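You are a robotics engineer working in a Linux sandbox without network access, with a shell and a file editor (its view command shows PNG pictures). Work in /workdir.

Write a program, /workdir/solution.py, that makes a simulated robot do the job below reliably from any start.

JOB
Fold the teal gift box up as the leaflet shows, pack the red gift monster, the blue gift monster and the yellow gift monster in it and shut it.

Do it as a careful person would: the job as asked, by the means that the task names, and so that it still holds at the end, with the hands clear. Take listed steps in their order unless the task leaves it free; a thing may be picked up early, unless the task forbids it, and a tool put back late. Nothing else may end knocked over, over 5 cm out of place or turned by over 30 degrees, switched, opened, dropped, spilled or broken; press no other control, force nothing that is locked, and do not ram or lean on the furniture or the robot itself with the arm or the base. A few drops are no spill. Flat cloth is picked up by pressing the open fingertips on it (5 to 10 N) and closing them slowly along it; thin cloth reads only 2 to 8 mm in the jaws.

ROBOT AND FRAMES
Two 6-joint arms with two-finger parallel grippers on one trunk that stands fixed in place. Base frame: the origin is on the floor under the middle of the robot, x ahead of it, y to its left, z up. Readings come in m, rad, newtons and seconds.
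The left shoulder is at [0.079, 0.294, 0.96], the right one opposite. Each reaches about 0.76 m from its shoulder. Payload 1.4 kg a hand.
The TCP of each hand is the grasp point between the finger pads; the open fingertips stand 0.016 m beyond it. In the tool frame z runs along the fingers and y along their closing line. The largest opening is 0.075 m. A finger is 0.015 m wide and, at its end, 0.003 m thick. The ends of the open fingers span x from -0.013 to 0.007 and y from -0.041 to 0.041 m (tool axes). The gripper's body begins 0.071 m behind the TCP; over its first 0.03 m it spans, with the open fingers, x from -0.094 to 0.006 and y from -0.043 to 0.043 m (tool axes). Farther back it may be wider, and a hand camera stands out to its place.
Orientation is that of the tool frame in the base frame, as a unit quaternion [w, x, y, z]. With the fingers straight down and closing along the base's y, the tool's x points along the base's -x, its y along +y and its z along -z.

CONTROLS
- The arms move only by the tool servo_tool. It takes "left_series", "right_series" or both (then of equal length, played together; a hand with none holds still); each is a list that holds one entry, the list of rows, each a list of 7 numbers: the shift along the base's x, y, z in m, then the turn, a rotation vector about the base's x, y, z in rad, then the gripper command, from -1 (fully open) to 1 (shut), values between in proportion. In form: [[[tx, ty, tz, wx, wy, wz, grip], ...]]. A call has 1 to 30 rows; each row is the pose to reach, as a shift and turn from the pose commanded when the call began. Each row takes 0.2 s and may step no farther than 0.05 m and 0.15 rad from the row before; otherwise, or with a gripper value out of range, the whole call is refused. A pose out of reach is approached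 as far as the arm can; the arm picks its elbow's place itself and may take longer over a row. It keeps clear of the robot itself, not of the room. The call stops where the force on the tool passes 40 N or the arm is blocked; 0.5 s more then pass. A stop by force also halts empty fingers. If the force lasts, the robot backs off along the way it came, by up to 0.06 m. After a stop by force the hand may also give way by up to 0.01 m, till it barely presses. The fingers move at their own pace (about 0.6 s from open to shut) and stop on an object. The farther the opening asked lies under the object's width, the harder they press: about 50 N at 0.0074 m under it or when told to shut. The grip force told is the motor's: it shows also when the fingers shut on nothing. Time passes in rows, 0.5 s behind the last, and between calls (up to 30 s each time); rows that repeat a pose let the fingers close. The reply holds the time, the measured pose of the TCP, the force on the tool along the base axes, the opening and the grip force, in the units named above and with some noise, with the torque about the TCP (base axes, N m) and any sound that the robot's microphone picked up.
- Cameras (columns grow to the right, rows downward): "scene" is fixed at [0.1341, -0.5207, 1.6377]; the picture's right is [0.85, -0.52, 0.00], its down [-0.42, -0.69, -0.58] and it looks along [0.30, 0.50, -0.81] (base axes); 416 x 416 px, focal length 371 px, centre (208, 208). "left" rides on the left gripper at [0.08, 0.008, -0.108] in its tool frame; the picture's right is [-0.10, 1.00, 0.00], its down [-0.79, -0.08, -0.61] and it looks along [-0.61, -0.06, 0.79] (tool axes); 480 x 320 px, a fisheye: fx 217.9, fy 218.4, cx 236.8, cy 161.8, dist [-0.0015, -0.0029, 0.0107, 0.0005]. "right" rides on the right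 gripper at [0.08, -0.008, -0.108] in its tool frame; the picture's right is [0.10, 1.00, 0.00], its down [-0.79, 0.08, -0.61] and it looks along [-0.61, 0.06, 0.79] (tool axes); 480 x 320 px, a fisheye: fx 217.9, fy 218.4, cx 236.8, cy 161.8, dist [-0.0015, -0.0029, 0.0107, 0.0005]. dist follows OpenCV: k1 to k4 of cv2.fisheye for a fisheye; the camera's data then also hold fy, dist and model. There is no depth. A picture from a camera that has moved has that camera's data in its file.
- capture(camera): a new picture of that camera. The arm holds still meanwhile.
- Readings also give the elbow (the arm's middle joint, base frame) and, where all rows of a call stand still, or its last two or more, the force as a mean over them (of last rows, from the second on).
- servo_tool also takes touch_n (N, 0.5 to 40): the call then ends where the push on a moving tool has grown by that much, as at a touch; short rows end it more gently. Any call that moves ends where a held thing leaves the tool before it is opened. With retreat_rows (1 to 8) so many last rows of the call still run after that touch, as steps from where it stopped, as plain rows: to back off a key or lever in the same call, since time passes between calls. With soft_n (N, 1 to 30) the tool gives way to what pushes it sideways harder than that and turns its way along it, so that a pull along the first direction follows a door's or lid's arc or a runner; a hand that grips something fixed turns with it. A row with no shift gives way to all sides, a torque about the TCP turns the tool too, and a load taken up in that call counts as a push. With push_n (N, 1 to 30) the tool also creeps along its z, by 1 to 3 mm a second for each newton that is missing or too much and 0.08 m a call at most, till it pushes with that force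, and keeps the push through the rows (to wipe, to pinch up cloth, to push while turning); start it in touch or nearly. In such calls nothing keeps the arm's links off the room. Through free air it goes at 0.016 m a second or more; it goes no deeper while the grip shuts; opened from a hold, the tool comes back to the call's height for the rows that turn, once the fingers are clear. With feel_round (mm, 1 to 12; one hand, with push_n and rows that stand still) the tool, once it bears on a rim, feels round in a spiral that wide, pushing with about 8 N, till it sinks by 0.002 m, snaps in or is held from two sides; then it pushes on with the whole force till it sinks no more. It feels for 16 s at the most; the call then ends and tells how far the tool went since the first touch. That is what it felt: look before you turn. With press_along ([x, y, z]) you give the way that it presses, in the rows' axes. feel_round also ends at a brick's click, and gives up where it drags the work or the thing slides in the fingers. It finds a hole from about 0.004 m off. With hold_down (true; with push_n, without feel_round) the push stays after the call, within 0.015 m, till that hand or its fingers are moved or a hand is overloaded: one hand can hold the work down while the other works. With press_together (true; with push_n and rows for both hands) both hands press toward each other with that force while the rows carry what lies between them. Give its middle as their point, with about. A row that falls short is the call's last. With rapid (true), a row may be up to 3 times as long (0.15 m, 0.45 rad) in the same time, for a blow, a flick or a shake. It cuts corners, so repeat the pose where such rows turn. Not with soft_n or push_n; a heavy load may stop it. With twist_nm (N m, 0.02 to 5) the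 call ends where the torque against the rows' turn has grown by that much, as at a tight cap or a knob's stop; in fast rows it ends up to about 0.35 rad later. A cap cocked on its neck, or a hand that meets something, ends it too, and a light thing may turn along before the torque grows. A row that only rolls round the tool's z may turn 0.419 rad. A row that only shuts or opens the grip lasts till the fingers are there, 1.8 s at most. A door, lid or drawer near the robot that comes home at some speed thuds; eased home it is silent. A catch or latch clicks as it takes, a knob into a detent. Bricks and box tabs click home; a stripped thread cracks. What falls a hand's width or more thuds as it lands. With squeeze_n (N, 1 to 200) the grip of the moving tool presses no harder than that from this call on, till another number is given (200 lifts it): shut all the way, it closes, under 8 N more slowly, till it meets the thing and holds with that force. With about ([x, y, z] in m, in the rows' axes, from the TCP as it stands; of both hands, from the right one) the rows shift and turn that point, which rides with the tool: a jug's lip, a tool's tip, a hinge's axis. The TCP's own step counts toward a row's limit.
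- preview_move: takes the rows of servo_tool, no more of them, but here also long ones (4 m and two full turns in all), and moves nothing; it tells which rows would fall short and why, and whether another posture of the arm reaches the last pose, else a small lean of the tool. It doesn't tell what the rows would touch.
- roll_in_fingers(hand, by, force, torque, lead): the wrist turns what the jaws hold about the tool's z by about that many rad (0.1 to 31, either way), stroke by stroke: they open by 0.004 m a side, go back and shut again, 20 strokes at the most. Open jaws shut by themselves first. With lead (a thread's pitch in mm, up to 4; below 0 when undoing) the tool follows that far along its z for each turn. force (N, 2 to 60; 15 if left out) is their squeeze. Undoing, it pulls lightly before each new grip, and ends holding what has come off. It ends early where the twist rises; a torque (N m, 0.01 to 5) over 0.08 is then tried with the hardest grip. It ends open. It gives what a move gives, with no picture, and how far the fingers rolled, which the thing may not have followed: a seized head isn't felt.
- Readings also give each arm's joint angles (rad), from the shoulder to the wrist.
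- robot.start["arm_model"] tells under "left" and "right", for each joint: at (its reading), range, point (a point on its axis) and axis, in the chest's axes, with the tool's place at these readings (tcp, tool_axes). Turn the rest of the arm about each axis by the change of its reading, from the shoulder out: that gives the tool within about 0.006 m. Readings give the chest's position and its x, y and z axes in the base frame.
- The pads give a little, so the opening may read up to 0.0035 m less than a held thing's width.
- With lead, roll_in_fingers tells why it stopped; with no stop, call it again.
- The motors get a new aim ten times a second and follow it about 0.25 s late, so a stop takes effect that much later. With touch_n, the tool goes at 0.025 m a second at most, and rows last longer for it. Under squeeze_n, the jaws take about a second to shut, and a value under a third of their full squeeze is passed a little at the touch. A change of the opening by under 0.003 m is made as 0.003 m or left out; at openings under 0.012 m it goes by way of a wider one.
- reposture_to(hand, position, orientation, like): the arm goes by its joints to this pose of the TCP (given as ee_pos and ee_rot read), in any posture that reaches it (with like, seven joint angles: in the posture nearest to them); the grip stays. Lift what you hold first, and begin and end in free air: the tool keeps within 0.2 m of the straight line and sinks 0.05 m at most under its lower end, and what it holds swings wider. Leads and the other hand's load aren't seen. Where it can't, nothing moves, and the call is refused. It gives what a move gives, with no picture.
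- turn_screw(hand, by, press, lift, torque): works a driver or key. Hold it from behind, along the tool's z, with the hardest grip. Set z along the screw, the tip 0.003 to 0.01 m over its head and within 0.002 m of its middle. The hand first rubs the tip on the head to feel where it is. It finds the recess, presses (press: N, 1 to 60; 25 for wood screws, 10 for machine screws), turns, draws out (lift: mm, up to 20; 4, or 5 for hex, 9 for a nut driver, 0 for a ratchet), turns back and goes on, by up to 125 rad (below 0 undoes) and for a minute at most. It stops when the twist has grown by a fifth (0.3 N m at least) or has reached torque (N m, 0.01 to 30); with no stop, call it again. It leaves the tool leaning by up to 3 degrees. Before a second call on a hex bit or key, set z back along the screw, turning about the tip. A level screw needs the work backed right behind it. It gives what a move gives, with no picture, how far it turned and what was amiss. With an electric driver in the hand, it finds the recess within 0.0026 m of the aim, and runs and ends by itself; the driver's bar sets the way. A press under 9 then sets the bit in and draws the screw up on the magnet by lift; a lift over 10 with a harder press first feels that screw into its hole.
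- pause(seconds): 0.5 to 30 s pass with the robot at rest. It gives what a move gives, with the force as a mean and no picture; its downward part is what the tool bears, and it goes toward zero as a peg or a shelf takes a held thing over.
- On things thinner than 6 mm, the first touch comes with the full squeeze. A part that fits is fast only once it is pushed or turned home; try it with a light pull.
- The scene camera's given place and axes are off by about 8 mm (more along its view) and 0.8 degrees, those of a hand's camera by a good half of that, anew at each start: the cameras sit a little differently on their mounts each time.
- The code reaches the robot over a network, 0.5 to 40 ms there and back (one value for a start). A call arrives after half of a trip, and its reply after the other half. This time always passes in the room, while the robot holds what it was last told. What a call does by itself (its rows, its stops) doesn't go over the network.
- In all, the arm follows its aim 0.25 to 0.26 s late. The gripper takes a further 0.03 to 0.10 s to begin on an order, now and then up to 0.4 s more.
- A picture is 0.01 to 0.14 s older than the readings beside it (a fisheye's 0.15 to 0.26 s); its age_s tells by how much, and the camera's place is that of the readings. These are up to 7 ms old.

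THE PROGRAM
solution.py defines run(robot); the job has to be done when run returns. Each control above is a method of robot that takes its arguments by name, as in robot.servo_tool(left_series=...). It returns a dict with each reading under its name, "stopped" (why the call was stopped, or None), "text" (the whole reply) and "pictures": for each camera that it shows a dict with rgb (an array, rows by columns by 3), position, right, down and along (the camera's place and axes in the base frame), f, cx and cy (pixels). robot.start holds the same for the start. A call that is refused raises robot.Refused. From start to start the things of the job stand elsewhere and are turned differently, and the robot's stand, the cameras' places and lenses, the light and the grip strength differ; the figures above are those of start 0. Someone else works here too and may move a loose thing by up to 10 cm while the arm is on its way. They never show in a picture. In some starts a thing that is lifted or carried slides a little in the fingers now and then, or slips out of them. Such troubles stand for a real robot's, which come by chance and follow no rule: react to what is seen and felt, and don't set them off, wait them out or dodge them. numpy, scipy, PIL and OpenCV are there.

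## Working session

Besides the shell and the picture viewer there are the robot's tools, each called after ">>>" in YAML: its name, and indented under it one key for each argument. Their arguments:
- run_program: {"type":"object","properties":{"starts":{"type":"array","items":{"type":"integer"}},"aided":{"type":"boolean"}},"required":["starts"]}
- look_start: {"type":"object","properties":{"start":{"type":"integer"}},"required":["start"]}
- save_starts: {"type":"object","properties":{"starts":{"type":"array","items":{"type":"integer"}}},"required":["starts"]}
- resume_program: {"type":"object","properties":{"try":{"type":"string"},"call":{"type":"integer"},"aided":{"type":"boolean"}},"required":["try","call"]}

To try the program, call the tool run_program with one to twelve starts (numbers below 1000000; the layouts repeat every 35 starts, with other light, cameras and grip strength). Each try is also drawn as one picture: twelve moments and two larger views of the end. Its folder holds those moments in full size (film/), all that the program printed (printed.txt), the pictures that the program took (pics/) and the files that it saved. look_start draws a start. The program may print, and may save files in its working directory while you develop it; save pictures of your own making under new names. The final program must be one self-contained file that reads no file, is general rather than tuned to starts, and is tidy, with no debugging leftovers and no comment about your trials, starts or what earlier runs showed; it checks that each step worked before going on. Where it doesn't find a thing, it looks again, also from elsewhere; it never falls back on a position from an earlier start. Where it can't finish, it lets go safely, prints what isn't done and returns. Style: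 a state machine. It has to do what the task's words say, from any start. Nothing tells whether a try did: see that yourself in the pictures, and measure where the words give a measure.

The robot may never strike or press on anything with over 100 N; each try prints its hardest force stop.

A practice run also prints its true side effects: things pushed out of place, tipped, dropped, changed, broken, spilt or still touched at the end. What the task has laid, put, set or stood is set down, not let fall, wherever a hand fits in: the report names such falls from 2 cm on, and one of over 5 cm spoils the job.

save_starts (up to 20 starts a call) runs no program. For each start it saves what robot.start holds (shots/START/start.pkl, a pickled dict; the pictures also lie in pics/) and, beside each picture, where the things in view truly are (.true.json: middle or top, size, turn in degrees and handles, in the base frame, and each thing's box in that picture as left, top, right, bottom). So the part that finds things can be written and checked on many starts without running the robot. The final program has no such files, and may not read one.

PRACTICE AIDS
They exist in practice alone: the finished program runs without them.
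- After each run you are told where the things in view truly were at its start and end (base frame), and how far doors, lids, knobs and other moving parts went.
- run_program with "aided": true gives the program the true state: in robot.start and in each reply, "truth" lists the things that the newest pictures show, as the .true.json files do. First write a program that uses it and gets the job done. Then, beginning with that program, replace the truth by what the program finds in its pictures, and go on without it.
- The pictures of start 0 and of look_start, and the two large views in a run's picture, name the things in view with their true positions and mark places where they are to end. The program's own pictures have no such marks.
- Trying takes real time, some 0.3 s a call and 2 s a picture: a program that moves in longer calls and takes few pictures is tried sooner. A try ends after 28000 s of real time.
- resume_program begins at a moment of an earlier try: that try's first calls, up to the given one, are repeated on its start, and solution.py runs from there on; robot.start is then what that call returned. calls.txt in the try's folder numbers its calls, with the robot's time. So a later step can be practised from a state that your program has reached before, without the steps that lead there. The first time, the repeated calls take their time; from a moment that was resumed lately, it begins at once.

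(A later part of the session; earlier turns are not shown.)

```bash
cd /workdir; sed -n 1,330p src/g_job.py
```

```text
# ---------------------------------------------------------------- the job


def rest(most):
    """The angle to which a crease springs back from the most that it was bent."""
    return max(0.0, 0.61 * most - 10)


def crease(B, name, s):
    """A frame on the crease of a panel that hangs on the flat part of the box, with the panel toward s times x."""
    _, (x, y), out, _ = PANELS[name]
    return B.sub(rot(z=np.degrees(np.arctan2(s * out[1], s * out[0]))), (x, y + 12 * ("wing" in name), MID))


def swung(s, angle, r, off=0):
    """In a crease's frame, the place r from the crease and off behind the panel."""
    return s * (r * cos(angle) + off * sin(angle)), 0, r * sin(angle) - off * cos(angle)


# The stages of the job: where the box usually stands for each, and its steps.
STAGES = {(428, 125, -83): ("raise_sides", "press_side", "turn_ear", "fold_ear"),
          (428, 125, -84): ("tip_forward", "front_wall", "seat"),
          (340, 120, -90): ("raise_wing left", "press_wing left"),
          (340, 125, -90): ("raise_wing right", "press_wing right"),
          (400, 50, 0): ("back_wall", "lid_flap", "pack", "shut", "press_lid")}


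def stage_of(step):
    return next((place for place, steps in STAGES.items() if " ".join(step).startswith(steps)), None)


WHY = []  # dev


SPOTS = np.array([(-40, 32, 0), (36, 32, 0), (-40, -22, 0), (36, -22, 0)])    # for the monsters, clear of the wings and the flap
LIGHT_SQUEEZE, FULL_SQUEEZE = 10, 200
CREASING = 12    # rows for which a side is held down; a crease sets with time


class Job(Seer):
    """The state machine. Each state is a method; "inspect" follows every one that names no other, and checks its work."""

    def __init__(self, robot):
        super().__init__(robot)
        self.stage, self.goal, self.leeway, self.lean = None, None, 0, 0
        self.tucked, self.latched, self.tries = frozenset(), False, Counter()

    def hands(self, name):
        """This hand and the other."""
        return self.arms[::1 if name == "left" else -1]

    def step(self, state, *about):
        return getattr(self, state)(*about) or ("inspect",)

    def advance(self, state):
        """Runs one state and gives the next."""
        self.tries[state] += state != ("inspect",)
        if self.tries[state] > {"push": 25, "drag": 30}.get(state[0], 8):
            return "give_up",
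        try:
            return self.step(*state)
        except (Halt, self.robot.Refused) as trouble:
            print("   HALT", self.robot.n, trouble)  # dev
            self.tries[state] += state == ("inspect",)
            self.back_off()
            return ("inspect",) if self.table else ("survey",)

    def give_up(self):
        left = [colour for colour in COLOURS if colour not in self.packed]
        print(f"Not done: the step '{' '.join(self.todo())}' and all that follow it; not packed: {', '.join(left) or 'none'}; the box is not shut.")

    def rep(self, tag, *arms, **k):
        self.robot and rep(self, tag, *arms, **k)

    def note(self, *a):
        note(self, *a)

    def note_monsters(self):
        note_monsters(self)

    def back_off(self):
        """Lets go and draws both hands back along their fingers, then up."""
        for arm in self.arms:
            arm.relax()
        for back, up in (0, 0), (40, 15), (20, 90):
            paths = {}
            for arm in self.arms:
                tool, gap = arm.pose(arm.goal), max(arm.gap, (OPEN if arm.opening < 20 else 56) * (arm.opening > 1))
                ways = [Way(WORLD, tool((0, 0, 16 - k * back)) + (0, 0, up), tool.R, gap, slack=30, stay=2 * (not up), escape=not k or not up) for k in (1, 0)]
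                if tool.p[2] < TABLE + 190:
                    paths[arm] = next((way for way in ways if arm.can([way])), [])
            with suppress(Halt, self.robot.Refused):
                self.move(paths, **({"squeeze_n": FULL_SQUEEZE} if up else {}))

    def todo(self):
        """The first step that is not done."""
        angles, hands = self.box.angles, ("left", "right")
        if not self.latched:
            steps = [(("raise_sides",), min(angles["left side"], angles["right side"]) < 25)]
            for hand in hands:
                again = self.tries["press_side", hand] == 1 and not self.tries["turn_ear", "left", "front"]
                steps += [(("press_side", hand), angles[hand + " side"] < (84 if again else 74))]
            for hand, (end, least) in product(hands, (("front", 15), ("back", -55))):
                ear = angles[f"{hand} {end} ear"]
                steps += [(("turn_ear", hand, end), ear < least), (("fold_ear", hand, end), (hand, end) not in self.tucked or ear < 40)]
            undone = angles["front wall"] < 80 or self.tries["seat",] >= self.tries["front_wall",]
            steps += [(("tip_forward",), angles["front wall"] < 14), (("front_wall",), undone), (("seat",), True)]
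        elif angles["back wall"] < 22:
            steps = [((step, hand), angles[hand + " lid wing"] < enough) for hand in hands for step, enough in (("raise_wing", 25), ("press_wing", 85))]
            steps += [(("back_wall",), True)]
        else:
            steps = [(("lid_flap",), angles["lid flap"] < 40)] + [(("pack", colour), colour not in self.packed) for colour in COLOURS]
            steps += [(("shut",), angles["back wall"] + angles["lid"] < 150), (("press_lid",), angles["back wall"] + angles["lid"] < 176), (("done",), True)]
        return next(step for step, open_yet in steps if open_yet)

    def rehearse(self, step):
        """A twin that has been through this step, with the hands as upright as their reach allows; or None."""
        if self.table.overhang(self.box, "front wall" if step[0] == "tip_forward" else "base") > 45 * ("wing" in step[0]):
            return None
        for lean in 0, 0.5, 1:
            twin = self.twin()
            twin.lean = lean
            try:
                twin.step(*step)
                twin.box = twin.hoped
                twin.to_lookout(self.LOOKOUTS[0])
                return twin
            except Halt as e:
                WHY.append((step, str(e)))

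    def workable(self, place):
        """Whether the steps of this stage can be done with the box at that place."""
        twin, stage = self.twin(), stage_of(self.todo())
        twin.box = twin.hoped = self.box.moved(place)
        while twin and stage_of(twin.todo()) == stage:
            twin = twin.rehearse(twin.todo())
        return bool(twin)

    def best_place(self, elsewhere=False):
        """The workable place with room round it that is nearest to the usual one for this stage."""
        shifts = np.array(list(product(range(-60, 91, 15), range(-40, 161, 15), range(-20, 41, 10))))
        places = stage_of(self.todo()) + shifts
        stretch = (norm(places[:, :2] - self.right.shoulder) - 570).clip(0)
        costs = norm(shifts * (1, 0.7, 1.5)) + 2 * stretch + self.table.crowding(self.box, places)
        costs += 150 * elsewhere * (norm((places - self.box.place) * (1, 1, 3)) < 45)
        found = []
        for _ in range(500):
            i = costs.argmin()
            if found and (costs[i] > min(found)[0] or len(found) > 7):
                break
            if self.workable(places[i]):
                misses = sum(not self.workable(places[i] + off) for off in ((9, 9, 2), (-9, -9, -2), (-9, 9, -2), (9, -9, 2)))
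                found.append((costs[i] + 35 * misses + 40 * (misses > 0), i))
            costs[i] = np.inf
            costs[norm((places - places[i]) / (12, 50, 15)) < 1] *= 1.15
        if not found:
            raise Halt("there is no room to go on")
        return places[min(found)[1]]

    def inspect(self):
        """Looks at the box and chooses the next step; the box is moved first if it lies badly for that."""
        self.look()
        if self.box.angles["front wall"] < 70:
            self.latched, self.clicks = False, 0
        step = self.todo()
        if step[0] == "done":
            return step
        if stage_of(step) != self.stage:
            self.stage, self.goal, self.leeway = stage_of(step), self.best_place(), 33
        if self.tries[step] in (2, 4) and self.box.angles["back wall"] < 22:    # a step that keeps failing is tried at another place
            self.tries[step] += 1
            self.goal, self.leeway = self.best_place(elsewhere=True), 25
        off = self.box.place - self.goal
        if np.hypot(norm(off[:2]), 3 * wrap(off[2])) < self.leeway or self.box.angles["back wall"] + self.box.angles["lid"] > 70:
            twin = self.rehearse(step)
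            if twin:
                self.lean, self.leeway = twin.lean, max(self.leeway, 55)
                return ("study",) if self.sightings else step
            self.goal = self.best_place(elsewhere=norm(off[:2]) < 14)
        self.leeway += 2
        return ("push",) if self.box.angles["left side"] < 25 else ("drag",)

    # ------------------------------------------------------------ getting to know the table

    def survey(self):
        L, R = self.arms
        if not self.sightings:
            self.sight_blank([eye.picture(self.robot.start, self.arms) for eye in self.eyes])
        for left, right in (((5, 10, -70, 240, 0), (-10, 10, 70, 240, 0)), ((30, 5, 0, 210), (-35, 10, 0, 210)),
                            ((10, 40, 55, 190), (-30, 35, -55, 200)), ((40, 25, -40, 170), (-45, 5, 20, 200))):
            middle = np.clip(self.box.frame((0, 60, 0)), (380, 80, 0), (500, 250, TABLE))
            aside = np.interp(right[0], (-30, -10), (middle[1] - 110, -130))
            with suppress(Halt):
                self.move({L: self.gaze(L, middle + (0, 50, 0), *left), R: self.gaze(R, np.r_[middle[0], aside, TABLE], *right)})
                self.sight_blank(self.capture(L, R, scene=True))
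        if len(self.sightings) < 3:
            return "survey",
        calibrate(self.eyes, self.sightings)
        self.box = self.hoped = self.sightings[-1][0]
        self.table = Table([picture for _, pictures in self.sightings for picture in pictures], self.box)
        L.table = R.table = self.table
        print("table", vars(self.table))  # dev
        if self.table.tray is None:
            self.table = None
            return "survey",

    def study(self):
        """Calibrates the hands on the flat blank, in postures like those of the work."""
        L, R = self.arms
        for left, right in (((50, 15, 0, 130), (-50, 15, 0, 130)), ((15, 0, -85, 150), (-15, 5, 70, 150)), ((10, -10, 10, 130), (-15, 0, -20, 130)),
                            ((15, 35, 60, 150), (-25, 35, -50, 150)), ((60, 30, -15, 150), (-60, 25, 15, 150))):
            with suppress(Halt):
                self.move({arm: self.gaze(arm, self.box.frame((110 * arm.side, 20, 0)), *view) for arm, view in ((L, left), (R, right))})
                self.sight_blank(self.capture(L, R))
        calibrate(self.eyes, self.sightings)
        self.note("calibrated", self.sightings[-1][0], [])
        self.box = self.hoped = self.sightings[-1][0]
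        self.sightings = []

    # ------------------------------------------------------------ moving the box

    @staticmethod
    def park(arm):
        """Where this hand is out of the other one's way."""
        return Way(WORLD, (330, 50 - 330 * arm.side, 940), aim(yaw=-90), step=46)

    def nearest(self, point):
        """The arms, the one on this point's side first."""
        return self.arms[::1 if point[1] > 0 else -1]

    def push(self):
        """A fingertip on the table pushes the flat blank toward its goal."""
        def tip(arm, at, high=0, **k):
            x, y = at[:2] - arm.shoulder
            R = aim(0, np.interp(np.hypot(x, y), (250, 330, 430, 540, 610), (-20, -8, 0, 20, 40)), 0, np.degrees(np.arctan2(y, x)) - 90)
            return Way(WORLD, (*at[:2], TABLE + high), R, 0, slack=15, **k)

        def ways(arm, push, steps, level=0):
            down, places = placed(self.box.place, LANDINGS[push]), placed(self.box.place, PUSHED[push, :steps + 1])
            tips = placed(places, CONTACTS[push])
            along = unit(np.diff([down, *tips], axis=0) * (1, 1, 0))
            return ([tip(arm, down, 70), tip(arm, down, 20, step=25), tip(arm, down, step=6), tip(arm, down, push=(0, 0, -2.5), rows=2)]
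                    + [tip(arm, at, level, push=3 * way - (0, 0, 2.5), step=18) for at, way in zip(tips, along)]
                    + [tip(arm, tips[-1], level, rows=3), tip(arm, tips[-1] - 5 * along[-1], 15), tip(arm, tips[-1], 80)])
        pushes = self.table.pushes(self.box, self.goal, [arm.shoulder for arm in self.arms])
        arm, push, steps = self.first_able(ways, ((arm, push, steps) for push, steps in pushes[:40] for arm in self.nearest(placed(self.box.place, LANDINGS[push]))))
        self.move({other: self.park(other) for other in self.arms if other is not arm})
        self.ready({arm: ways(arm, push, steps)[0]})
        self.expect(place=placed(self.box.place, PUSHED[push, steps]))
        self.move({arm: ways(arm, push, steps)[1:4]})
        self.rep(f"down {CONTACTS[push]} {PUSHED[push, steps].round()} -> {self.hoped.place.round()} goal {self.goal}", arm)
        path = ways(arm, push, steps, arm.pose()((0, 0, 16))[2] - TABLE)
        self.move({arm: path[4:-3]})
        self.rep("pushed", arm)
        self.move({arm: path[-3:]})

    @staticmethod
    def first_able(ways, choices):
        """The first of the choices, each led by an arm, whose ways that arm can go."""
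        for choice in choices:
            if choice[0].can(ways(*choice)):
                return choice
        raise Halt("neither hand can get at it")

    def drag(self):
        """A hand takes a side wall from above and drags the box toward its goal."""
        def ways(arm, s, pitch, roll, share, slack=1):
            name = "left side" if s < 0 else "right side"
            wall, angle = self.box.frame.inverse() @ self.box.panel(name), self.box.angles[name]

            def grip(place, out=0, **k):
                return Way(on_table(*place), wall((s * (89 + 25 + out), 0, MID)), aim(-s * (90 - angle), pitch, roll), slack=slack, **k)
            places = route[:max(2, int(len(route) * share))] + self.box.place - route[0]
            return ([grip(places[0], 65, gap=36), grip(places[0], step=15), grip(places[0], gap=0, stay=2)] + [grip(place) for place in places[1:]]
                    + [grip(places[-1], stay=1), grip(places[-1], gap=36, stay=2), grip(places[-1], 70)])
        route = self.table.route(self.box, self.goal)
        choice = self.first_able(ways, ((arm, s, pitch, roll, share) for share in (1, 0.6, 0.3) for pitch in (0, 15, -15, 30)
                                        for arm in self.arms for s in (arm.side, -arm.side) for roll in (0, 180)))
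        arm, share = choice[0], choice[-1]
        self.move({other: self.park(other) for other in self.arms if other is not arm})
        self.ready({arm: ways(*choice)[0]})
        self.expect(place=route[max(2, int(len(route) * share)) - 1])
        path = ways(*choice, slack=10)
        self.move({arm: path[1:3]})
        self.rep(f"taken {choice[1:]} -> {self.hoped.place.round()}", arm)
        self.gripped(arm)
        self.move({arm: path[3:-2]}, laden=True)
        self.settle(arm, within=6, tries=1)
        self.rep("dragged", arm)
        self.move({arm: path[-2:]})

    # ------------------------------------------------------------ sides and ears

    def scoop(self):
        """The left hand gets the flat blank's edge between its fingers. One pad lifts the edge by its corner, while
        the right hand holds the blank; it then turns so that its other corner goes under."""
        L, R = self.arms
        B, holder, corner = self.box.frame, aim(-30, 12), (-6, 0, 16)

        def pad(at, tilt, pitch, yaw, push=0, down=0, **k):
            return Way(B, at, aim(tilt, pitch, 0, yaw), OPEN, 1, (push, 0, -down), corner, **k)
        B = self.ready({L: pad((-152, 6, 30), 5, -4, -8), R: Way(B, (120, 0, 30), holder, 0)})
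        self.move({R: [Way(B, (120, 6, 3), holder, step=6), Way(B, (120, 6, 3), holder, push=(0, 0, -18), rows=3)],
                   L: [pad((-150, 6, 0), 5, -4, -8, 0, 1, step=6, stay=2), pad((-138, 6, 0), 5, -4, -8, 7, 2, rows=4)]})
        self.rep("push", L, R)
        c = B.local(L.pose()((-6, OPEN / 2, 16))) + (0, 0, 21)
        for way in [pad(c, 5, -4, -8, 7, rows=6), pad(c, 5, 35, -8, 7, turn=5), pad(c, 15, 35, 4, 6, turn=5), pad(c, 32, 35, 4, 4.3, turn=5), pad(c, 49, 35, 2, 3, turn=5),
                    pad(c + (10, 0, -3), 57, 29, 0, 1, turn=5), pad(c + (22, 0, -6), 64, 15, 0, turn=5)]:
            self.move({L: way})
            self.rep(f"scoop {B.local(L.pose()((-6, OPEN / 2, 16))).round()}", L)
        self.move({L: Way(L.pose(L.goal), (0, 0, 16), EYE, 0, rows=4)}, hold=2)
        self.rep("grip", L)
        self.gripped(L)
        self.move({R: [Way(B, (120, 6, 10), holder, rows=3), Way(B, (190, 0, 110), aim(-45, 15), OPEN)]})
        self.move({L: Way(B, (-106, 0, 50), aim(64, 15), step=15)}, laden=True)

    def raise_sides(self):
        """The left hand lifts the blank by one side, the right hand takes the other, and both bend them up."""
        L, R = self.arms
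        slant, bent = {L: 15, R: 25 + 15 * self.lean}, self.box.angles["left side"]

        def on_side(arm, angle, high=0, r=0, **k):
            r = r + 20 + 3 * arm.side
            return Way(self.box.frame, (arm.side * (89 + r * cos(angle)), 0, high + MID + r * sin(angle)), aim(-arm.side * (90 - angle), slant[arm]), **k)
        if bent < 25:
            self.scoop()
            bent = 0
        else:
```

```bash
cd /workdir; sed -n 330,600p src/g_job.py
```

```text
        else:
            self.ready({L: on_side(L, bent, r=70, gap=30)})
            self.move({L: [on_side(L, bent, step=15), on_side(L, bent, gap=0, stay=2)]})
            self.gripped(L)
        B, under = self.box.frame, aim(-64, slant[R])
        self.expect({"left side": 46, "right side": 46})
        self.move({L: on_side(L, bent + 10, 130, step=15), R: Way(B, (170, 0, 63), under, OPEN, -1)}, laden=True)
        self.move({R: Way(B, (108, 0, 33), under, OPEN, -1, step=15)})
        self.rep("under", L, R)
        self.move({L: on_side(L, bent + 18, 45, step=12), R: on_side(R, 26, 45, finger=-1, step=4)})
        self.rep("level", L, R)
        self.move({L: on_side(L, bent + 26, 45, rows=4), R: on_side(R, 26, 45, gap=0, finger=-1, rows=5)}, hold=2)
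        self.rep("grip", L, R)
        first = {L: bent + 26, R: 26}
        self.move({arm: [on_side(arm, first[arm] + (89 - first[arm]) * k, 45 * min(1, 1.6 * (1 - k))) for k in np.linspace(0.1, 1, 10)] for arm in self.arms}, hold=6)
        self.rep("both", L, R)
        self.move({arm: [on_side(arm, angle) for angle in np.linspace(82, 54, 5)] + [on_side(arm, 50, gap=30, rows=2), on_side(arm, 50, r=55)] for arm in self.arms})

    @staticmethod
    def gripped(arm, least=1):
        if arm.opening < least:
            raise Halt(f"the {arm.name} hand is empty")

    def beside(self, arm):
        """Where and how the other hand holds the base down while this one works on its side."""
        return (-arm.side * 25, 0), aim(arm.side * 35, 15 + 20 * self.lean * (arm.side < 0))

    def hover(self, at, R):
        return Way(self.box.frame, (*at, CARD + 65), R, 0)

    def hold(self, at, R, force=12):
        B, at = self.box.frame, np.array([*at, CARD])
        return [Way(B, at + (0, 0, 22), R, step=25), Way(B, at, R, step=6), Way(B, at, R, push=(0, 0, -force), rows=3)]

    @staticmethod
    def let_go(arm):
        f = arm.pose(arm.goal)
        return [Way(WORLD, f((0, 0, 16)), f.R, rows=2), Way(WORLD, f((0, 0, 16)) + (0, 0, 75), f.R)]

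    def insist(self, arm, way, along, beyond=0):
        """Pushes ever harder along this direction, till the hand is so far beyond the way-point."""
        for more in 0.5, 0.6, 0.8, 1:
            if self.robot and -arm.error() @ along < beyond:
                way.push = way.push + more * along
                self.move({arm: way}, hold=1)
                self.rep("insisted", arm)

    def press_side(self, hand):
        arm, other = self.hands(hand)
        s, name, r, top = arm.side, hand + " side", 37, 160
        start, spot = self.box.angles[name], self.beside(arm)

        def at(angle, r=r, off=0, force=0, **k):
            B, push = self.box.frame, force * np.array([-s * sin(angle), 0, cos(angle)]) - (0, 0, force / 4)
            return Way(B, B.local(self.box.panel(name, angle)((s * (89 + r), 0, -off))), aim(-s * 48, 15 + 15 * self.lean * (s > 0)), 30, -s, push, **k)
        B = self.ready({other: self.hover(*spot), arm: at(start, 80, 10)})
        self.expect({name: 86, hand + " front ear": -35, hand + " back ear": -35})
        self.move({other: self.hold(*spot), arm: at(start, r, 8, step=15)})
        self.rep("ready", arm, other)
        self.move({arm: [at(a, force=min(5 + (a - 60) / 40, 0.15 * (a - start))) for a in np.linspace(start, 135, 10)]})
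        self.rep("135", arm)
        force = 7
        for _ in range(5):
            self.move({arm: at(top, force=force, rows=2)})
            x, _, z = B.local(arm.pose()((0, -s * arm.opening / 2, 16)))
            angle = np.degrees(np.arctan2(z - MID - 2.5, s * x - 89)) % 360
            self.rep(f"top {angle:.0f}", arm)
            if angle > top - 2:
                break
            force += min(4, 0.8 + 0.2 * (top - angle))
        self.move({arm: at(top, force=force + 3, rows=3, stay=CREASING)})
        self.rep("held", arm)
        self.move({arm: [at(a, force=max(0, a - 90) / 12) for a in np.linspace(145, 82, 7)] + [at(78, 80, 10)], other: []})
        self.move({other: self.let_go(other)})

    def turn_ear(self, hand, which):
        """Takes an ear from above and turns it in, past the angles at which a finger's push would jam it against the table."""
        arm, other = self.hands(hand)
        s, end, side, ear = arm.side, -1 if which == "front" else 1, hand + " side", f"{hand} {which} ear"
        stand, start, spot = self.box.angles[side], self.box.angles[ear], self.beside(arm)

        def ways(arm, top, pitch, roll, slack=3):
            def grip(angle, high=0, **k):
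                F = self.box.bent({side: np.interp(angle, (0, 30), (stand, 83))}).panel(ear, angle)
                return Way(F, (s * (89 + 27 + high), end * (71 + 38), MID), aim(-s * 90, pitch, roll + 90 + 90 * end), slack=slack, turn=12, **k)
            free = rest(top) + 10
            return ([grip(start, 65, gap=36), grip(start, step=15), grip(start, gap=0, stay=2)] + [grip(a) for a in np.linspace(start, top, 11)[1:]]
                    + [grip(top, stay=1), grip((top + free) / 2), grip(free), grip(free, gap=44, stay=2), grip(free, 60)])
        choice = self.first_able(ways, product([arm], (76, 68, 60) if end < 0 else (20,), (0, 12, -12), (0, 180)))
        self.ready({other: self.hover(*spot), arm: ways(*choice)[0]})
        self.expect({ear: rest(choice[1])})
        path = ways(*choice, slack=10)
        self.move({other: self.hold(*spot), arm: path[1:3]})
        self.rep(f"taken {choice[1:]}", arm)
        self.gripped(arm)
        self.move({arm: path[3:-4]})
        self.rep("turned", arm)
        self.move({arm: path[-4:]})
        self.move({other: self.let_go(other)})

    def fold_ear(self, hand, which):
        arm, other = self.hands(hand)
        s, end, side, ear = arm.side, -1 if which == "front" else 1, hand + " side", f"{hand} {which} ear"
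        tilt, pitch = {(-1, -1): (10, 8), (-1, 1): (15, 8 + 8 * self.lean), (1, -1): (12 + 14 * self.lean, 8), (1, 1): (22 + 6 * self.lean, 33 + 10 * self.lean)}[s, end]
        start, flank, spot = self.box.angles[side], -26 if end < 0 else 7, self.beside(arm)

        def at(angle, lean, gap, off=0, high=0, force=0, near=0, **k):
            B, F = self.box.frame, self.box.bent({side: lean}).panel(ear, angle)
            t = np.interp(angle, (25, 65, 140, 175), (38, 35, 35, 38) if end < 0 else (39, 32, 34, 38))
            gap = min(gap, t * sin(max(90, angle)) + np.interp(angle, (135, 155, 175), (32, 10, 0)))
            off = off + (end < 0) * np.interp(angle, (0, 30, 75, 120), (0, 9, 9, 0))
            p = F((s * (89 + 46), end * (71 + t), -8 * max(0, cos(angle))))
            push = force * 44 / t * F.R[:, 2] @ B.R * (angle < 100, 1, 0) - (0, 0, (pitch > 30 and 40 < angle < 140) * 0.4)
            for slant in np.arange(min(pitch, angle / 7.5) if end < 0 else pitch, -20, -2):
                way = Way(B, B.local(p) + (s * off, -end * near, high), aim(-s * tilt, slant), gap, s, push, (flank, 0, -4), **k)
                room = way.tool()([(7, -s * gap / 2, 16), (-10, -s * gap / 2, 16)])[:, 2].min() - TABLE - high - 10
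                way.at[2] -= np.clip(room, 0, np.interp(angle, (60, 105), (6 if end < 0 else 10, 0)))
                if not meets_trunk(way.tool(), 8):
                    break
            return way
        out = max(0, 14 - 58 * sin(np.clip(self.box.angles[ear], -90, 15 * (end < 0))))
        B = self.ready({other: self.hover(*spot), arm: at(0, start, 30, out, 50, near=18)})
        self.expect({ear: 92})
        self.move({other: self.hold(*spot), arm: at(0, start, 30, out, near=18, step=20, stay=1)})
        self.settle(arm, within=7)
        self.rep("beside", arm)
        lean = 75 if end < 0 else 83
        self.move({arm: [at(0, start, 30, min(out, 20), force=0.4, near=11, step=12), at(0, 89, 30, force=0.9, near=5, step=12), at(15, 89, 30, force=1.3),
                         at(30, 87, 35, force=1.4), at(45, 85, 42, force=1.4), at(60, lean + 4, 56, force=1.4)]})
        self.rep("begun", arm)
        sweep = [at(a, lean, 70, force=1 + a / 140) for a in (75, 90, 105, 120, 135)]
        self.move({arm: sweep})
        self.rep("swept", arm)
        self.insist(arm, sweep[-1], -end * B.R[:, 1], 3)
        shut = at(175, 88 - tilt, 2, rows=2)
        self.move({arm: [at(143, lean, 45, force=2.1), at(150, lean, 30, force=2.2), at(163, 88 - tilt, 15, force=2.4), shut]}, hold=2)
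        self.rep("pinched", arm)
        if not self.robot or 4 < arm.opening < 9 and abs(arm.error() @ B.R[:, 1]) < 11:
            self.tucked |= {(hand, which)}
        else:
            self.expect({ear: 30})

        def outside(x, gap, high=0, **k):
            return Way(B, (s * x, B.local(shut.at)[1], 48 + high), B.R.T @ shut.R, gap, -s, point=(flank, 0, -4), **k)
        self.move({arm: [outside(93, 20), outside(91, OPEN, rows=4, stay=1), outside(100, OPEN, 10), outside(105, OPEN, 50)]})
        self.move({other: self.let_go(other)})

    # ------------------------------------------------------------ front wall

    def take_wall(self, arm, grip):
        """Grips a standing wall from above; gives the box's frame."""
        B = self.ready({arm: grip(self.box.frame, 65, gap=36)})
        self.move({arm: [grip(B, step=15), grip(B, gap=0, stay=2)]})
        self.rep("taken", arm)
        self.gripped(arm)
        return B

    def tip_forward(self):
        """Tips the box over its front crease, so that the front wall stays up a little."""
        L = self.left

        def grip(F, high=0, angle=0, **k):
            way = Way(F.turned(rot(x=angle), np.array([0, -74, 0])), (-55, 71, 22 + high), aim(0, 0, -90), **k)
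            way.push = np.array([0, 0, -min(3.0, angle / 5)])
            return way
        self.move({self.right: self.park(self.right)})
        B = self.take_wall(L, grip)
        self.expect({"front wall": 20})
        self.move({L: [grip(B, 0, a, turn=5) for a in np.linspace(0, 54, 11)[1:]]}, laden=True)
        self.rep("tipped", L)
        self.move({L: [grip(B, 0, a) for a in np.linspace(54, 0, 8)[1:]] + [grip(B, gap=36, stay=2), grip(B, 70)]})

    def on_front(self, wall, top=0, fold=0, y=-176):
        """The place on the inner wall, in the box's axes, where the left hand works."""
        return self.box.frame.local(self.box.bent({"front wall": wall, "wall top": top, "inner wall": fold}).panel("inner wall")((-25, y, 0)))

    def roll_wall(self, holder):
        """Stands the front wall up, first with one finger and then with the other, which goes on to roll its top inward."""
        L, R = self.arms
        start, bent_top, bent_fold = (max(0, self.box.angles[name]) for name in ("front wall", "wall top", "inner wall"))

        def lift(wall, force, gap=OPEN, off=(0, 0, 0), step=12, **k):
            at = self.on_front(wall, 2 * force, 2 * force) + (0, 0, -np.interp(wall, (20, 30), (14, 20))) + off
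            return Way(self.box.frame, at, aim(15, 0, -90), gap, -1, (0, force, 0), step=step, **k)

        def over(wall, top, fold, gap, push=(0, 0), off=(0, 0, 0), step=10, **k):
            more = np.maximum(0, np.array([bent_top + min(2 * top, 22) - top, bent_fold + min(2 * fold, 12) - fold])) * (start > 35)
            wall, (top, fold) = max(wall, start), more + (top, fold)
            total = wall + top + fold
            edge = self.on_front(wall, top, fold) + (0, -5, -11)
            face = self.on_front(wall, top, fold, -166) + (0, np.interp(total, (150, 210), (-2.5, 0)), 0)
            at = edge + (face - edge) * np.clip((total - 85) / 30, 0, 1) + off
            return Way(self.box.frame, at, aim(15, 0, -90), gap, 1, rot(x=-more.sum() / 4) @ (0, *push), step=step, **k)
        if start > 35:
            self.ready({R: self.hover(*holder), L: over(40, 0, 0, 0, off=(0, -14, 50), step=40)})
            self.move({R: self.hold(*holder), L: over(40, 0, 0, 0, off=(0, -14, -3), step=15)})
        else:
            self.ready({R: self.hover(*holder), L: lift(start, 0, off=(0, -7, 80), step=40)})
            self.move({R: self.hold(*holder), L: lift(start, 0, off=(0, -7, 0), step=15)})
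            self.settle(L, within=7)
            self.rep("ready", L, R)
            self.move({L: [lift(start, 0.5, off=(0, 2, 0), stay=1), lift(30, 1), lift(40, 1.1), lift(50, 1.3), lift(60, 1.5), lift(72, 1.7, 60),
                           lift(85, 2, 45), lift(90, 3, 45, stay=1)]})
            self.rep("first", L)
            self.move({L: [lift(70, 1.2, 40), lift(55, 0.5, 40), lift(42, 0, 40, (0, -10, 0)), lift(42, 0, 40, (0, -10, 40), stay=1),
                           over(40, 0, 0, 0, off=(0, -10, 30), stay=1), over(40, 0, 0, 0, off=(0, -10, -3), step=15)]})
        self.rep("second", L)
        self.move({L: [over(41, 0, 0, 0, (0.6, 0), (0, 2, -3), stay=1), over(50, 2, 1, 0, (0.9, 0), (0, 1, -2)), over(60, 3, 2, 0, (1.2, 0)),
                       over(76, 4, 4, 15, (1.7, 0)), over(90, 8, 7, 40, (3.2, -1))]})
        self.rep("upright", L)
        self.move({L: [over(91, 18, 13, 55, (5, -3)), over(91, 36, 12, 70, (4, -3.6)), over(91, 55, 11, 75, (2.8, -4))]})
        self.rep("up", L)
        self.move({L: [over(90, 75, 10, 75, (1.5, -4.5)), over(89, 88, 14, 75, (0.5, -6.3))]})
        self.rep("level", L)
        self.move({L: [over(85, 90, 32, 75, (-0.8, -7.2)), over(78, 90, 52, 65, (-1.5, -6.3)), over(82, 90, 60, 45, (-1, -5), rows=2)]})
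        self.rep("over", L)
        if L.error()[2] < -16 or L.error() @ self.box.frame.R[:, 1] > 13:
            raise Halt("the front wall does not roll over the ears")

    def prop_wall(self, holder):
        """Stands up a front wall that is rolled already with one finger, and brings the other down on its inner wall."""
        L, R = self.arms
        start = self.box.angles["front wall"]

        def prop(wall, force=0, gap=OPEN, pitch=30, off=(0, 0, 0), down=0, **k):
            at = self.box.frame.local(self.box.panel("front wall", wall)((-25, -112, 0))) + off
            return Way(self.box.frame, at, aim(15, pitch, -90), gap, -1, (0, force, -down), **k)
        self.ready({R: self.hover(*holder), L: prop(start, off=(0, -22, 70))})
        self.move({R: self.hold(*holder), L: prop(start, off=(0, -22, 0), step=15)})
        self.rep("ready", L, R)
        self.move({L: [prop(start, off=(0, -8, 0), step=10), prop(70, 2, step=8), prop(90, 5, step=6, stay=1), prop(90, 5, 44, rows=3)]})
        self.rep("propped", L)
        self.move({L: [prop(90, 4, 42, 0, (0, 0, -4), 3, turn=5), prop(90, 2, 42, 0, (0, 0, -18), 5, rows=3)]})
        self.rep("over", L)

    def front_wall(self):
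        """The left hand rolls the front wall over the ears and pinches it; the right hand presses its tabs home."""
        L, R = self.arms
        rolled = self.box.angles["wall top"] + self.box.angles["inner wall"] > 80
        self.expect({"front wall": 90, "wall top": 82, "inner wall": 97})
        holder = (12, 46 if rolled else 36), aim(-38, 15 + 12 * self.lean, 40)
        (self.prop_wall if rolled else self.roll_wall)(holder)

        def pinch(gap, z=5, down=0, y=-70.5, **k):
            return Way(self.box.frame, (-27, y, z), aim(19, 0, -90), gap, push=(0, 0, -down), **k)

        for down in 3, 5, 8:
            self.move({L: [pinch(30, 5, down, -63, rows=3, stay=1), pinch(12, 5, 1, rows=2), pinch(0, rows=2)]}, hold=3)
            self.rep(f"pinched {down}", L)
            if L.opening < 9.3:
                break
        presser = aim(-41, 2)
        self.move({R: [self.let_go(R)[0], self.hover((60, 35), holder[1]), Way(self.box.frame, (85, 10, 80), presser), Way(self.box.frame, (75, -67, 75), presser)]})
        self.press_tabs(R, (65, -67), presser, {L: pinch(11.5, rows=2)})
        self.move({L: [pinch(40, stay=2), pinch(40, 80)], R: self.let_go(R)})

    def press_tabs(self, arm, at, R, meanwhile):
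        """Presses on the inner edge of the front wall's top, and a little to either side of it, till both tabs click."""
        def tip(aside, z, down=0, **k):
            return Way(self.box.frame, (at[0], at[1] + aside, z), R, 0, push=(0, down / 20, -down), **k)
        for aside in 0, 5, -5:
            self.move({arm: tip(aside, 64, step=8, stay=1)})
            self.settle(arm, within=2.5, tries=3)
            self.rep("above", arm)
            self.move({arm: tip(aside, 53, 7, step=6, rows=2)}, hold=1)
            for down in 9, 15:
                self.move({arm: tip(aside, 53, down, rows=2)} | meanwhile, hold=2)
                self.rep(f"press {down}", arm, *meanwhile)
                self.latched = self.clicks > 1 or not self.robot
                if self.latched:
                    break
```

```bash
cd /workdir; sed -n 600,861p src/g_job.py; cat src/h_run.py
```

```text
                    break
            self.move({arm: [tip(aside, 53, 3, rows=3), tip(aside, 53, rows=2)]})
            if self.latched:
                break

    def seat(self):
        """Presses home a front wall that is folded but has not clicked."""
        L = self.left
        self.move({self.right: self.park(self.right)})
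        self.ready({L: Way(self.box.frame, (-20, -66, 100), aim(15), 0)})
        self.expect({"front wall": 90, "wall top": 82, "inner wall": 97})
        self.press_tabs(L, (-20, -66), aim(15), {})
        self.move({L: self.let_go(L)})

    # ------------------------------------------------------------ wings, back wall and flap

    def raise_wing(self, hand):
        """The other hand tips the box, so that this one can take the wing by its edge and bend it up."""
        arm, other = self.hands(hand)
        s, name, tip, first, top = arm.side, hand + " lid wing", 14, 30, 92
        slant, B = 23 + 9 * s + 14 * self.lean, self.box.frame

        def grip(F, high=0, **k):
            return Way(F, (-s * 89.5, 15, 26 + high), aim(0, (10 + 20 * self.lean) * (s < 0)), **k)

        def tipped(angle):
            return B.turned(rot(x=angle), np.array([0, -74, 0]))

        def edge(tip, angle, r=22, **k):
            return Way(crease(tipped(tip), name, s), swung(s, angle, r), aim(-s * (90 - angle), slant), **k)

        def under(out, low, **k):
            return Way(crease(tipped(tip), name, s), (s * out, 0, -low), aim(-s * (90 - first), slant), OPEN, -s, **k)
        self.move({arm: edge(tip, 55, 150, gap=60)})
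        B = self.take_wall(other, grip)
        self.expect({name: rest(top)})
        self.move({other: grip(tipped(tip), step=10, stay=1)}, laden=True)
        self.rep("tipped", other)
        self.move({arm: [under(75, 26, stay=1), under(22, 32, step=15, stay=1), edge(tip, first, gap=0, finger=-s, rows=5, stay=2)]})
        self.rep("edge", arm)
        self.gripped(arm)
        path = [(tip * max(0, 1 - (a - first) / 48), a) for a in np.linspace(first, top, 8)[1:]]
        self.move({arm: [edge(*p, turn=12) for p in path], other: [grip(tipped(p[0])) for p in path]})
        self.rep("up", arm, other)
        free = 71
        self.move({arm: [edge(0, a) for a in np.linspace(top, free + 5, 4)[1:]] + [edge(0, free, gap=60, rows=3, stay=1), edge(0, free, 80)]})
        self.move({other: [grip(B, gap=36, stay=2), grip(B, 60)]})

    def press_wing(self, hand):
        arm, other = self.hands(hand)
        s, name, r = arm.side, hand + " lid wing", 33
        start, spot = self.box.angles[name], ((-s * 25 + 40 * self.lean * (s < 0), 195), aim(s * (26 - 4 * s + 12 * self.lean * (s < 0)), 12 - 4 * s + 16 * self.lean))

        def at(angle, r=r, off=0, force=0, **k):
            push = force * np.array([-s * sin(angle), 0, cos(angle)]) - (0, 0, force / 4)
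            return Way(crease(self.box.frame, name, s), swung(s, angle, r, off), aim(-s * np.interp(angle, (60, 120), (48, 38)), 15 + 5 * s + 15 * self.lean), 30, -s, push, **k)
        self.ready({other: self.hover(*spot), arm: at(start, 80, 10)})
        self.expect({name: 94})
        self.move({other: self.hold(*spot, 8), arm: at(start, r + 5, 6, step=15)})
        self.rep("ready", arm)
        self.move({arm: [at(a, force=min(4.5 + (a - 60) / 50, 0.14 * (a - start))) for a in np.linspace(start, 135, 10)]})
        self.rep("135", arm)
        self.move({arm: [at(150, force=6.5), at(165, force=7.5), at(174, force=10, rows=3)]}, hold=1)
        self.rep("top", arm)
        self.move({arm: [at(a, force=max(0, a - 100) / 14) for a in np.linspace(165, 90, 7)] + [at(80, 90, 10)]})
        self.move({other: self.let_go(other)})

    def back_wall(self):
        """The left hand rolls the box over onto its back wall."""
        L, R = self.arms

        def grip(F, high=0, angle=0, **k):
            way = Way(F.turned(rot(x=-angle), np.array([0, 74, 0])), (0, -70, 24 + high), aim(0, 38, 0, -90), **k)
            way.push = np.array([0, 0, -min(2.5, angle / 10)])
            return way
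        self.move({R: self.park(R)})
        B = self.take_wall(L, grip)
        self.expect({"back wall": 30})
        self.move({L: [grip(B, 0, a) for a in np.linspace(0, 90, 15)[1:]]}, hold=1, laden=True)
        self.rep("rolled", L)
        self.move({L: [grip(B, 0, a) for a in np.linspace(90, 0, 13)[1:]] + [grip(B, gap=40, stay=2), grip(B, 110)]})

    def lid_flap(self):
        """The left hand takes the flap from the side and bends it in, holding the lid back meanwhile."""
        L, top = self.left, 120
        wall, lid, start = (self.box.angles[name] for name in ("back wall", "lid", "lid flap"))

        def edge(angle, back=0, r=22, along=-10, **k):
            hinge = crease(self.box.bent({"back wall": wall + back * (25 - wall), "lid": lid - back * lid}).panel("lid"), "lid flap", -1)
            return Way(hinge, np.add(swung(-1, angle, r), (0, along, 0)), aim(90 - angle, 35), turn=12, **k)

        def aloft(*at):
            return Way(self.box.frame, np.add(at, (-40, 0, 50)) if lid > 15 else at, aim(40, 30, 0, -90), OPEN)
        self.ready({L: [aloft(-85, 150, 220), edge(start + 10, 0, 30, -120)]})
        self.expect({"lid flap": rest(top), "lid": lid, "back wall": wall})
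        self.move({L: edge(start + 8, step=20, stay=1)})
        self.rep("around", L)
        self.move({L: edge(start + 5, gap=0, rows=4, stay=2)})
        self.rep("edge", L)
        self.gripped(L)
        self.move({L: [edge(start + 5 + (top - start - 5) * k, k) for k in np.linspace(0, 1, 15)[1:]]}, hold=1)
        self.rep("flap in", L)
        free, back = rest(top) + 11, 0.4 * (lid > 15)
        self.move({L: [edge(top + (free - top) * k, 1 - (1 - back) * k) for k in np.linspace(0, 1, 6)[1:]]
                   + [edge(free, back, gap=60, rows=3, stay=1), edge(free, back, 70, -30), aloft(-100, 240, 210)]})

    # ------------------------------------------------------------ packing and shutting

    def find(self, colour):
        """Looks for a monster: where it was last seen, then on the tray and round it."""
        R, tray = self.right, np.r_[self.table.tray[:2], TABLE]
        targets = [self.monsters.pop(colour, tray), tray, self.box.frame.p, *(tray + (x, y, 0) for y in (100, -80, 300) for x in (-110, 110))]
        for target, view in product(targets, ((0, 8, 0, 230), (-20, 20, 50, 230))):
            with suppress(Halt):
                self.move({R: self.gaze(R, target, *view)})
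                self.spot_monsters(self.capture(R))
            if colour in self.monsters:
                return self.monsters[colour]
        raise Halt(f"the {colour} monster is not to be seen")

    def pack(self, colour):
        """The right hand carries a monster into the box, which the left hand's camera watches."""
        L, R = self.arms
        others = np.array([at for name, at in self.monsters.items() if name != colour] + [(0, 0, 0)])
        spot = max(SPOTS, key=lambda spot: min(44, norm((self.box.frame(spot) - others)[:, :2]).min()))

        def take(high, yaw, lean, **k):
            return Way(WORLD, at + (0, 0, 3 + high), aim(0, lean, 0, yaw), point=(-3, 0, 6), margin=-100, **k)

        def put(high, lean, **k):
            return Way(self.box.frame, spot + (0, 0, 21 + high), aim(0, max(lean, 15), 0, -12), point=(-3, 0, 6), **k)

        def ways(arm, yaw, lean):
            return [take(75, yaw, lean, gap=OPEN, slack=2), take(0, yaw, lean, slack=2), take(80, yaw, lean), put(80, lean), put(0, lean, slack=2)]

        def bother(yaw, lean):
            """How near the open fingers would be to other things, and how far the hand would turn and lean."""
            fingers = on_table(*at[:2], yaw)([(44, 0, 0), (-44, 0, 0), (44, 30, 0), (-44, 30, 0)])[:, None]
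            room = min(norm((fingers - self.box.rim())[..., :2]).min(), norm((fingers - others)[..., :2]).min() - 24)
            askew = abs(wrap(4 * (yaw - self.table.tray[2]))) / 3 + 20 * abs(cos(yaw - self.table.tray[2]))
            return 10 * max(0, 12 - room) + abs(wrap(yaw - radial + 90)) + askew + abs(lean - 27) + 300 * meets_trunk(take(0, yaw, lean, gap=OPEN).tool(), 12)

        def holding():
            return 8 < R.opening < 52
        self.move({L: self.gaze(L, self.box.frame((0, 40, 20)), 45, 10, far=250)})
        if not self.robot:
            self.packed = self.packed | {colour}
            return self.move({R: [put(80, 25), put(0, 25, slack=2), put(80, 25)]})
        at = self.find(colour)
        if colour in self.packed:
            return None
        radial = np.degrees(np.arctan2(*(at[:2] - R.shoulder)[::-1]))
        grips = sorted(product(self.table.tray[2] + np.arange(0, 360, 22.5), (25, 35, 15, 45, 5, -10, -25)), key=lambda grip: bother(*grip))
        _, yaw, lean = self.first_able(ways, ((R, *grip) for grip in grips[3 * max(0, self.tries["pack", colour] - 2):]))
        self.expect()
        self.move({R: take(75, yaw, lean, gap=OPEN)})
        del self.monsters[colour]
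        self.spot_monsters(self.capture(R))
        if colour not in self.monsters or norm(self.monsters[colour] - at) > 20:
            raise Halt(f"the {colour} monster is not where it was")
        at = self.monsters.pop(colour)
        self.move({R: take(30, yaw, lean, stay=1)})
        self.settle(R)
        self.move({R: [take(0, yaw, lean, step=10), take(0, yaw, lean, gap=0, stay=6)]}, squeeze_n=LIGHT_SQUEEZE)
        self.rep(f"taken {yaw - self.table.tray[2]:.0f} {lean}", R)
        try:
            self.move({R: [take(80, yaw, lean, step=25, slack=30), put(80, lean)] * holding()}, hold=2)
            self.rep("carried", R)
            if not holding():
                raise Halt(f"the {colour} monster is not in the hand")
            if not self.locate(self.capture(L)):
                raise Halt("the box cannot be made out")
            self.move({R: [put(80, lean), put(42, lean, step=20, stay=1)]})
            self.settle(R)
        except Halt:
            if holding():
                R.relax()
                self.move({R: [take(80, yaw, lean, slack=30, escape=True), take(0, yaw, lean, step=12, stay=1, escape=True)]})
            raise
        self.move({R: [put(0, lean, step=10, stay=1)]})
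        self.rep("put", R)
        self.move({R: put(0, lean, gap=56, stay=4)})
        self.rep("open", R)
        self.move({R: put(90, lean, step=25)}, squeeze_n=FULL_SQUEEZE)

    def on_lid(self, wall, lid, d=122, off=0, force=0, drag=0, **k):
        """The left fingertips on the outside of the lid, d from its crease."""
        B, F = self.box.frame, self.box.bent({"back wall": wall, "lid": lid}).panel("lid")
        R = aim(np.interp(wall + lid, (40, 90, 160), (82, 60, 35)), np.interp(wall + lid, (40, 120), (38, 20)), 0, -90)
        return Way(B, B.local(F((0, 123 + d, -off))), R, 0, push=B.R.T @ F.R @ (0, -drag, force), **k)

    def astride(self, lid, d, gap, force, ahead=0, **k):
        """The left hand's front fingertip on the lid, d from its crease, and the other behind the back wall."""
        B, F = self.box.frame, self.box.bent({"back wall": 90, "lid": lid}).panel("lid")
        tilt = np.interp(lid, (0, 35, 50, 60, 70, 80, 90), (60, 43, 43, 42, 38, 33, 25))
        R = aim(tilt, np.interp(lid, (0, 30), (27, 20)), 0, -90)
        return Way(B, B.local(F((0, 123 + d, 0))), R, gap, -1, B.R.T @ F.R @ (0, 0, force) - (0, ahead, 0), **k)

    def lower_lid(self):
        """The left hand stands the back wall up and leans the lid over the box, which the right hand holds down."""
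        L, R = self.arms
        wall, lid = self.box.angles["back wall"], max(0, self.box.angles["lid"])
        share = np.interp(lid, (5, 20), (1, 0.2))    # a lid that is creased already is pushed near its crease

        def weigh(back=0, high=0, force=0, **k):
            return Way(self.box.frame, (82, -20 - back, 51 + high), aim(-66, 5, 0, -90), 0, push=(-force / 7, 0, -force), **k)

        def behind(high):
            first = self.on_lid(wall, lid, 118, 20)
            return Way(WORLD, first.at + self.box.frame.R @ (-30, 36, high), first.R, 0, stay=2 * (not high))
        self.ready({L: behind(np.interp(wall + lid, (30, 90), (110, 30))), R: weigh(0, 60)})
        self.expect({"back wall": 88, "lid": 95, "lid flap": 85})
        self.move({L: [behind(0), self.on_lid(wall, lid, 118, 20, step=20), self.on_lid(wall, lid, 118 * share, 20, step=20)],
                   R: [weigh(0, 20, stay=1), weigh(step=8), weigh(force=11, rows=3)]})
        self.rep("ready", L, R)
        path = [(wall + (90 - wall) * k, lid, share * np.interp(k, (0, 0.4, 1), (118, 100, 56)), 0.9 * k + 1.3 * k * k) for k in np.linspace(0, 1, 9)]
        self.move({L: [self.on_lid(*at, force=f * (2 - share), drag=0.8 * f * share) for *at, f in path]})
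        self.rep("upright", L, R)
        self.move({L: [self.astride(lid + 5 + max(0, 30 - lid) * k, 54 * (share + (1 - share) * k), 70 * k, 3.5 * share, 3.5 * (1 - share)) for k in np.linspace(0.15, 1, 7)]})
        self.rep("leaning", L, R)
        self.move({L: self.astride(max(47, lid + 5), 54, 70, 3.2, rows=2)})
        self.rep("low", L, R)
        self.move({R: [weigh(rows=3), weigh(15, 6, step=10), weigh(100, 15)]})
        self.rep("free", L, R)

    def shut(self):
        """The right hand bends the lid's flap in behind the front wall, and the left hand presses the lid down."""
        L, R = self.arms
        start = self.box.angles["lid flap"]
        self.lower_lid()
        B = self.box.frame

        def steer(flap, force=0, lid=62, off=0, high=0, **k):
            edge = B.local(self.box.bent({"back wall": 90, "lid": lid}).panel("lid flap", flap)((0, 301, 0)))
            return Way(B, edge + (5, -off, high), aim(-np.interp(flap, (70, 118), (10, 26)), 15, 0, -90), 0, push=(0, force, 0), point=(0, 5, 3), **k)

        def press(lid, force, ahead=0, **k):
            return self.astride(lid, 54, 70, force, ahead, **k)
        self.move({R: steer(start, off=35, stay=1), L: press(59, 3, rows=3)})
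        self.rep("before", L, R)
        bend = [steer(start + (118 - start) * k, 6.5 * k, 62 + 3 * k) for k in np.linspace(0, 1, 7)]
        self.move({R: [steer(start, off=10, step=13)] + bend, L: [press(59, 3, rows=3)] + [press(59 + 3 * k, 3, 4.5 * k) for k in np.linspace(0, 1, 7)]}, hold=1)
        self.rep("bent", L, R)
        self.insist(R, bend[-1], B.R[:, 1], -5)
        self.move({R: steer(118, 5.5, 66, rows=3), L: press(72, 10, 3, rows=3)})
        self.rep("near", L, R)
        self.move({R: steer(118, 4, 65, off=4, high=2, rows=3), L: press(80, 15, 2, rows=3)}, hold=1)
        self.rep("in", L, R)
        self.move({R: [steer(118, 2, 65, off=14, high=14, rows=3), steer(118, 0, 65, off=55, high=30, rows=3)], L: [press(84, 14, 1, rows=3), press(88, 10, rows=3)]})
        self.rep("off", L, R)
        self.move({L: press(90, 12, rows=2)}, hold=1)
        self.rep("pressed", L)
        self.move({L: [press(90, 0, rows=3), Way(B, (0, 80, 150), aim(25, 20, 0, -90), OPEN)]})

    def press_lid(self):
        """Presses down a lid that is in but not home."""
        L = self.left
        self.move({self.right: self.park(self.right)})
        self.ready({L: self.astride(50, 54, 70, 0)})
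        self.expect({"back wall": 88, "lid": 95})
        self.move({L: [self.astride(75, 54, 70, 2, step=8), self.astride(92, 54, 70, 14, rows=3, stay=2), self.astride(92, 54, 70, 0, rows=3),
                       Way(self.box.frame, (0, 80, 150), aim(25, 20, 0, -90), OPEN)]})


def run(robot):
    job, state = Job(robot), ("survey",)
    while state[0] not in ("done", "give_up"):
        state = job.advance(state)
    if state[0] == "give_up":
        job.give_up()
```

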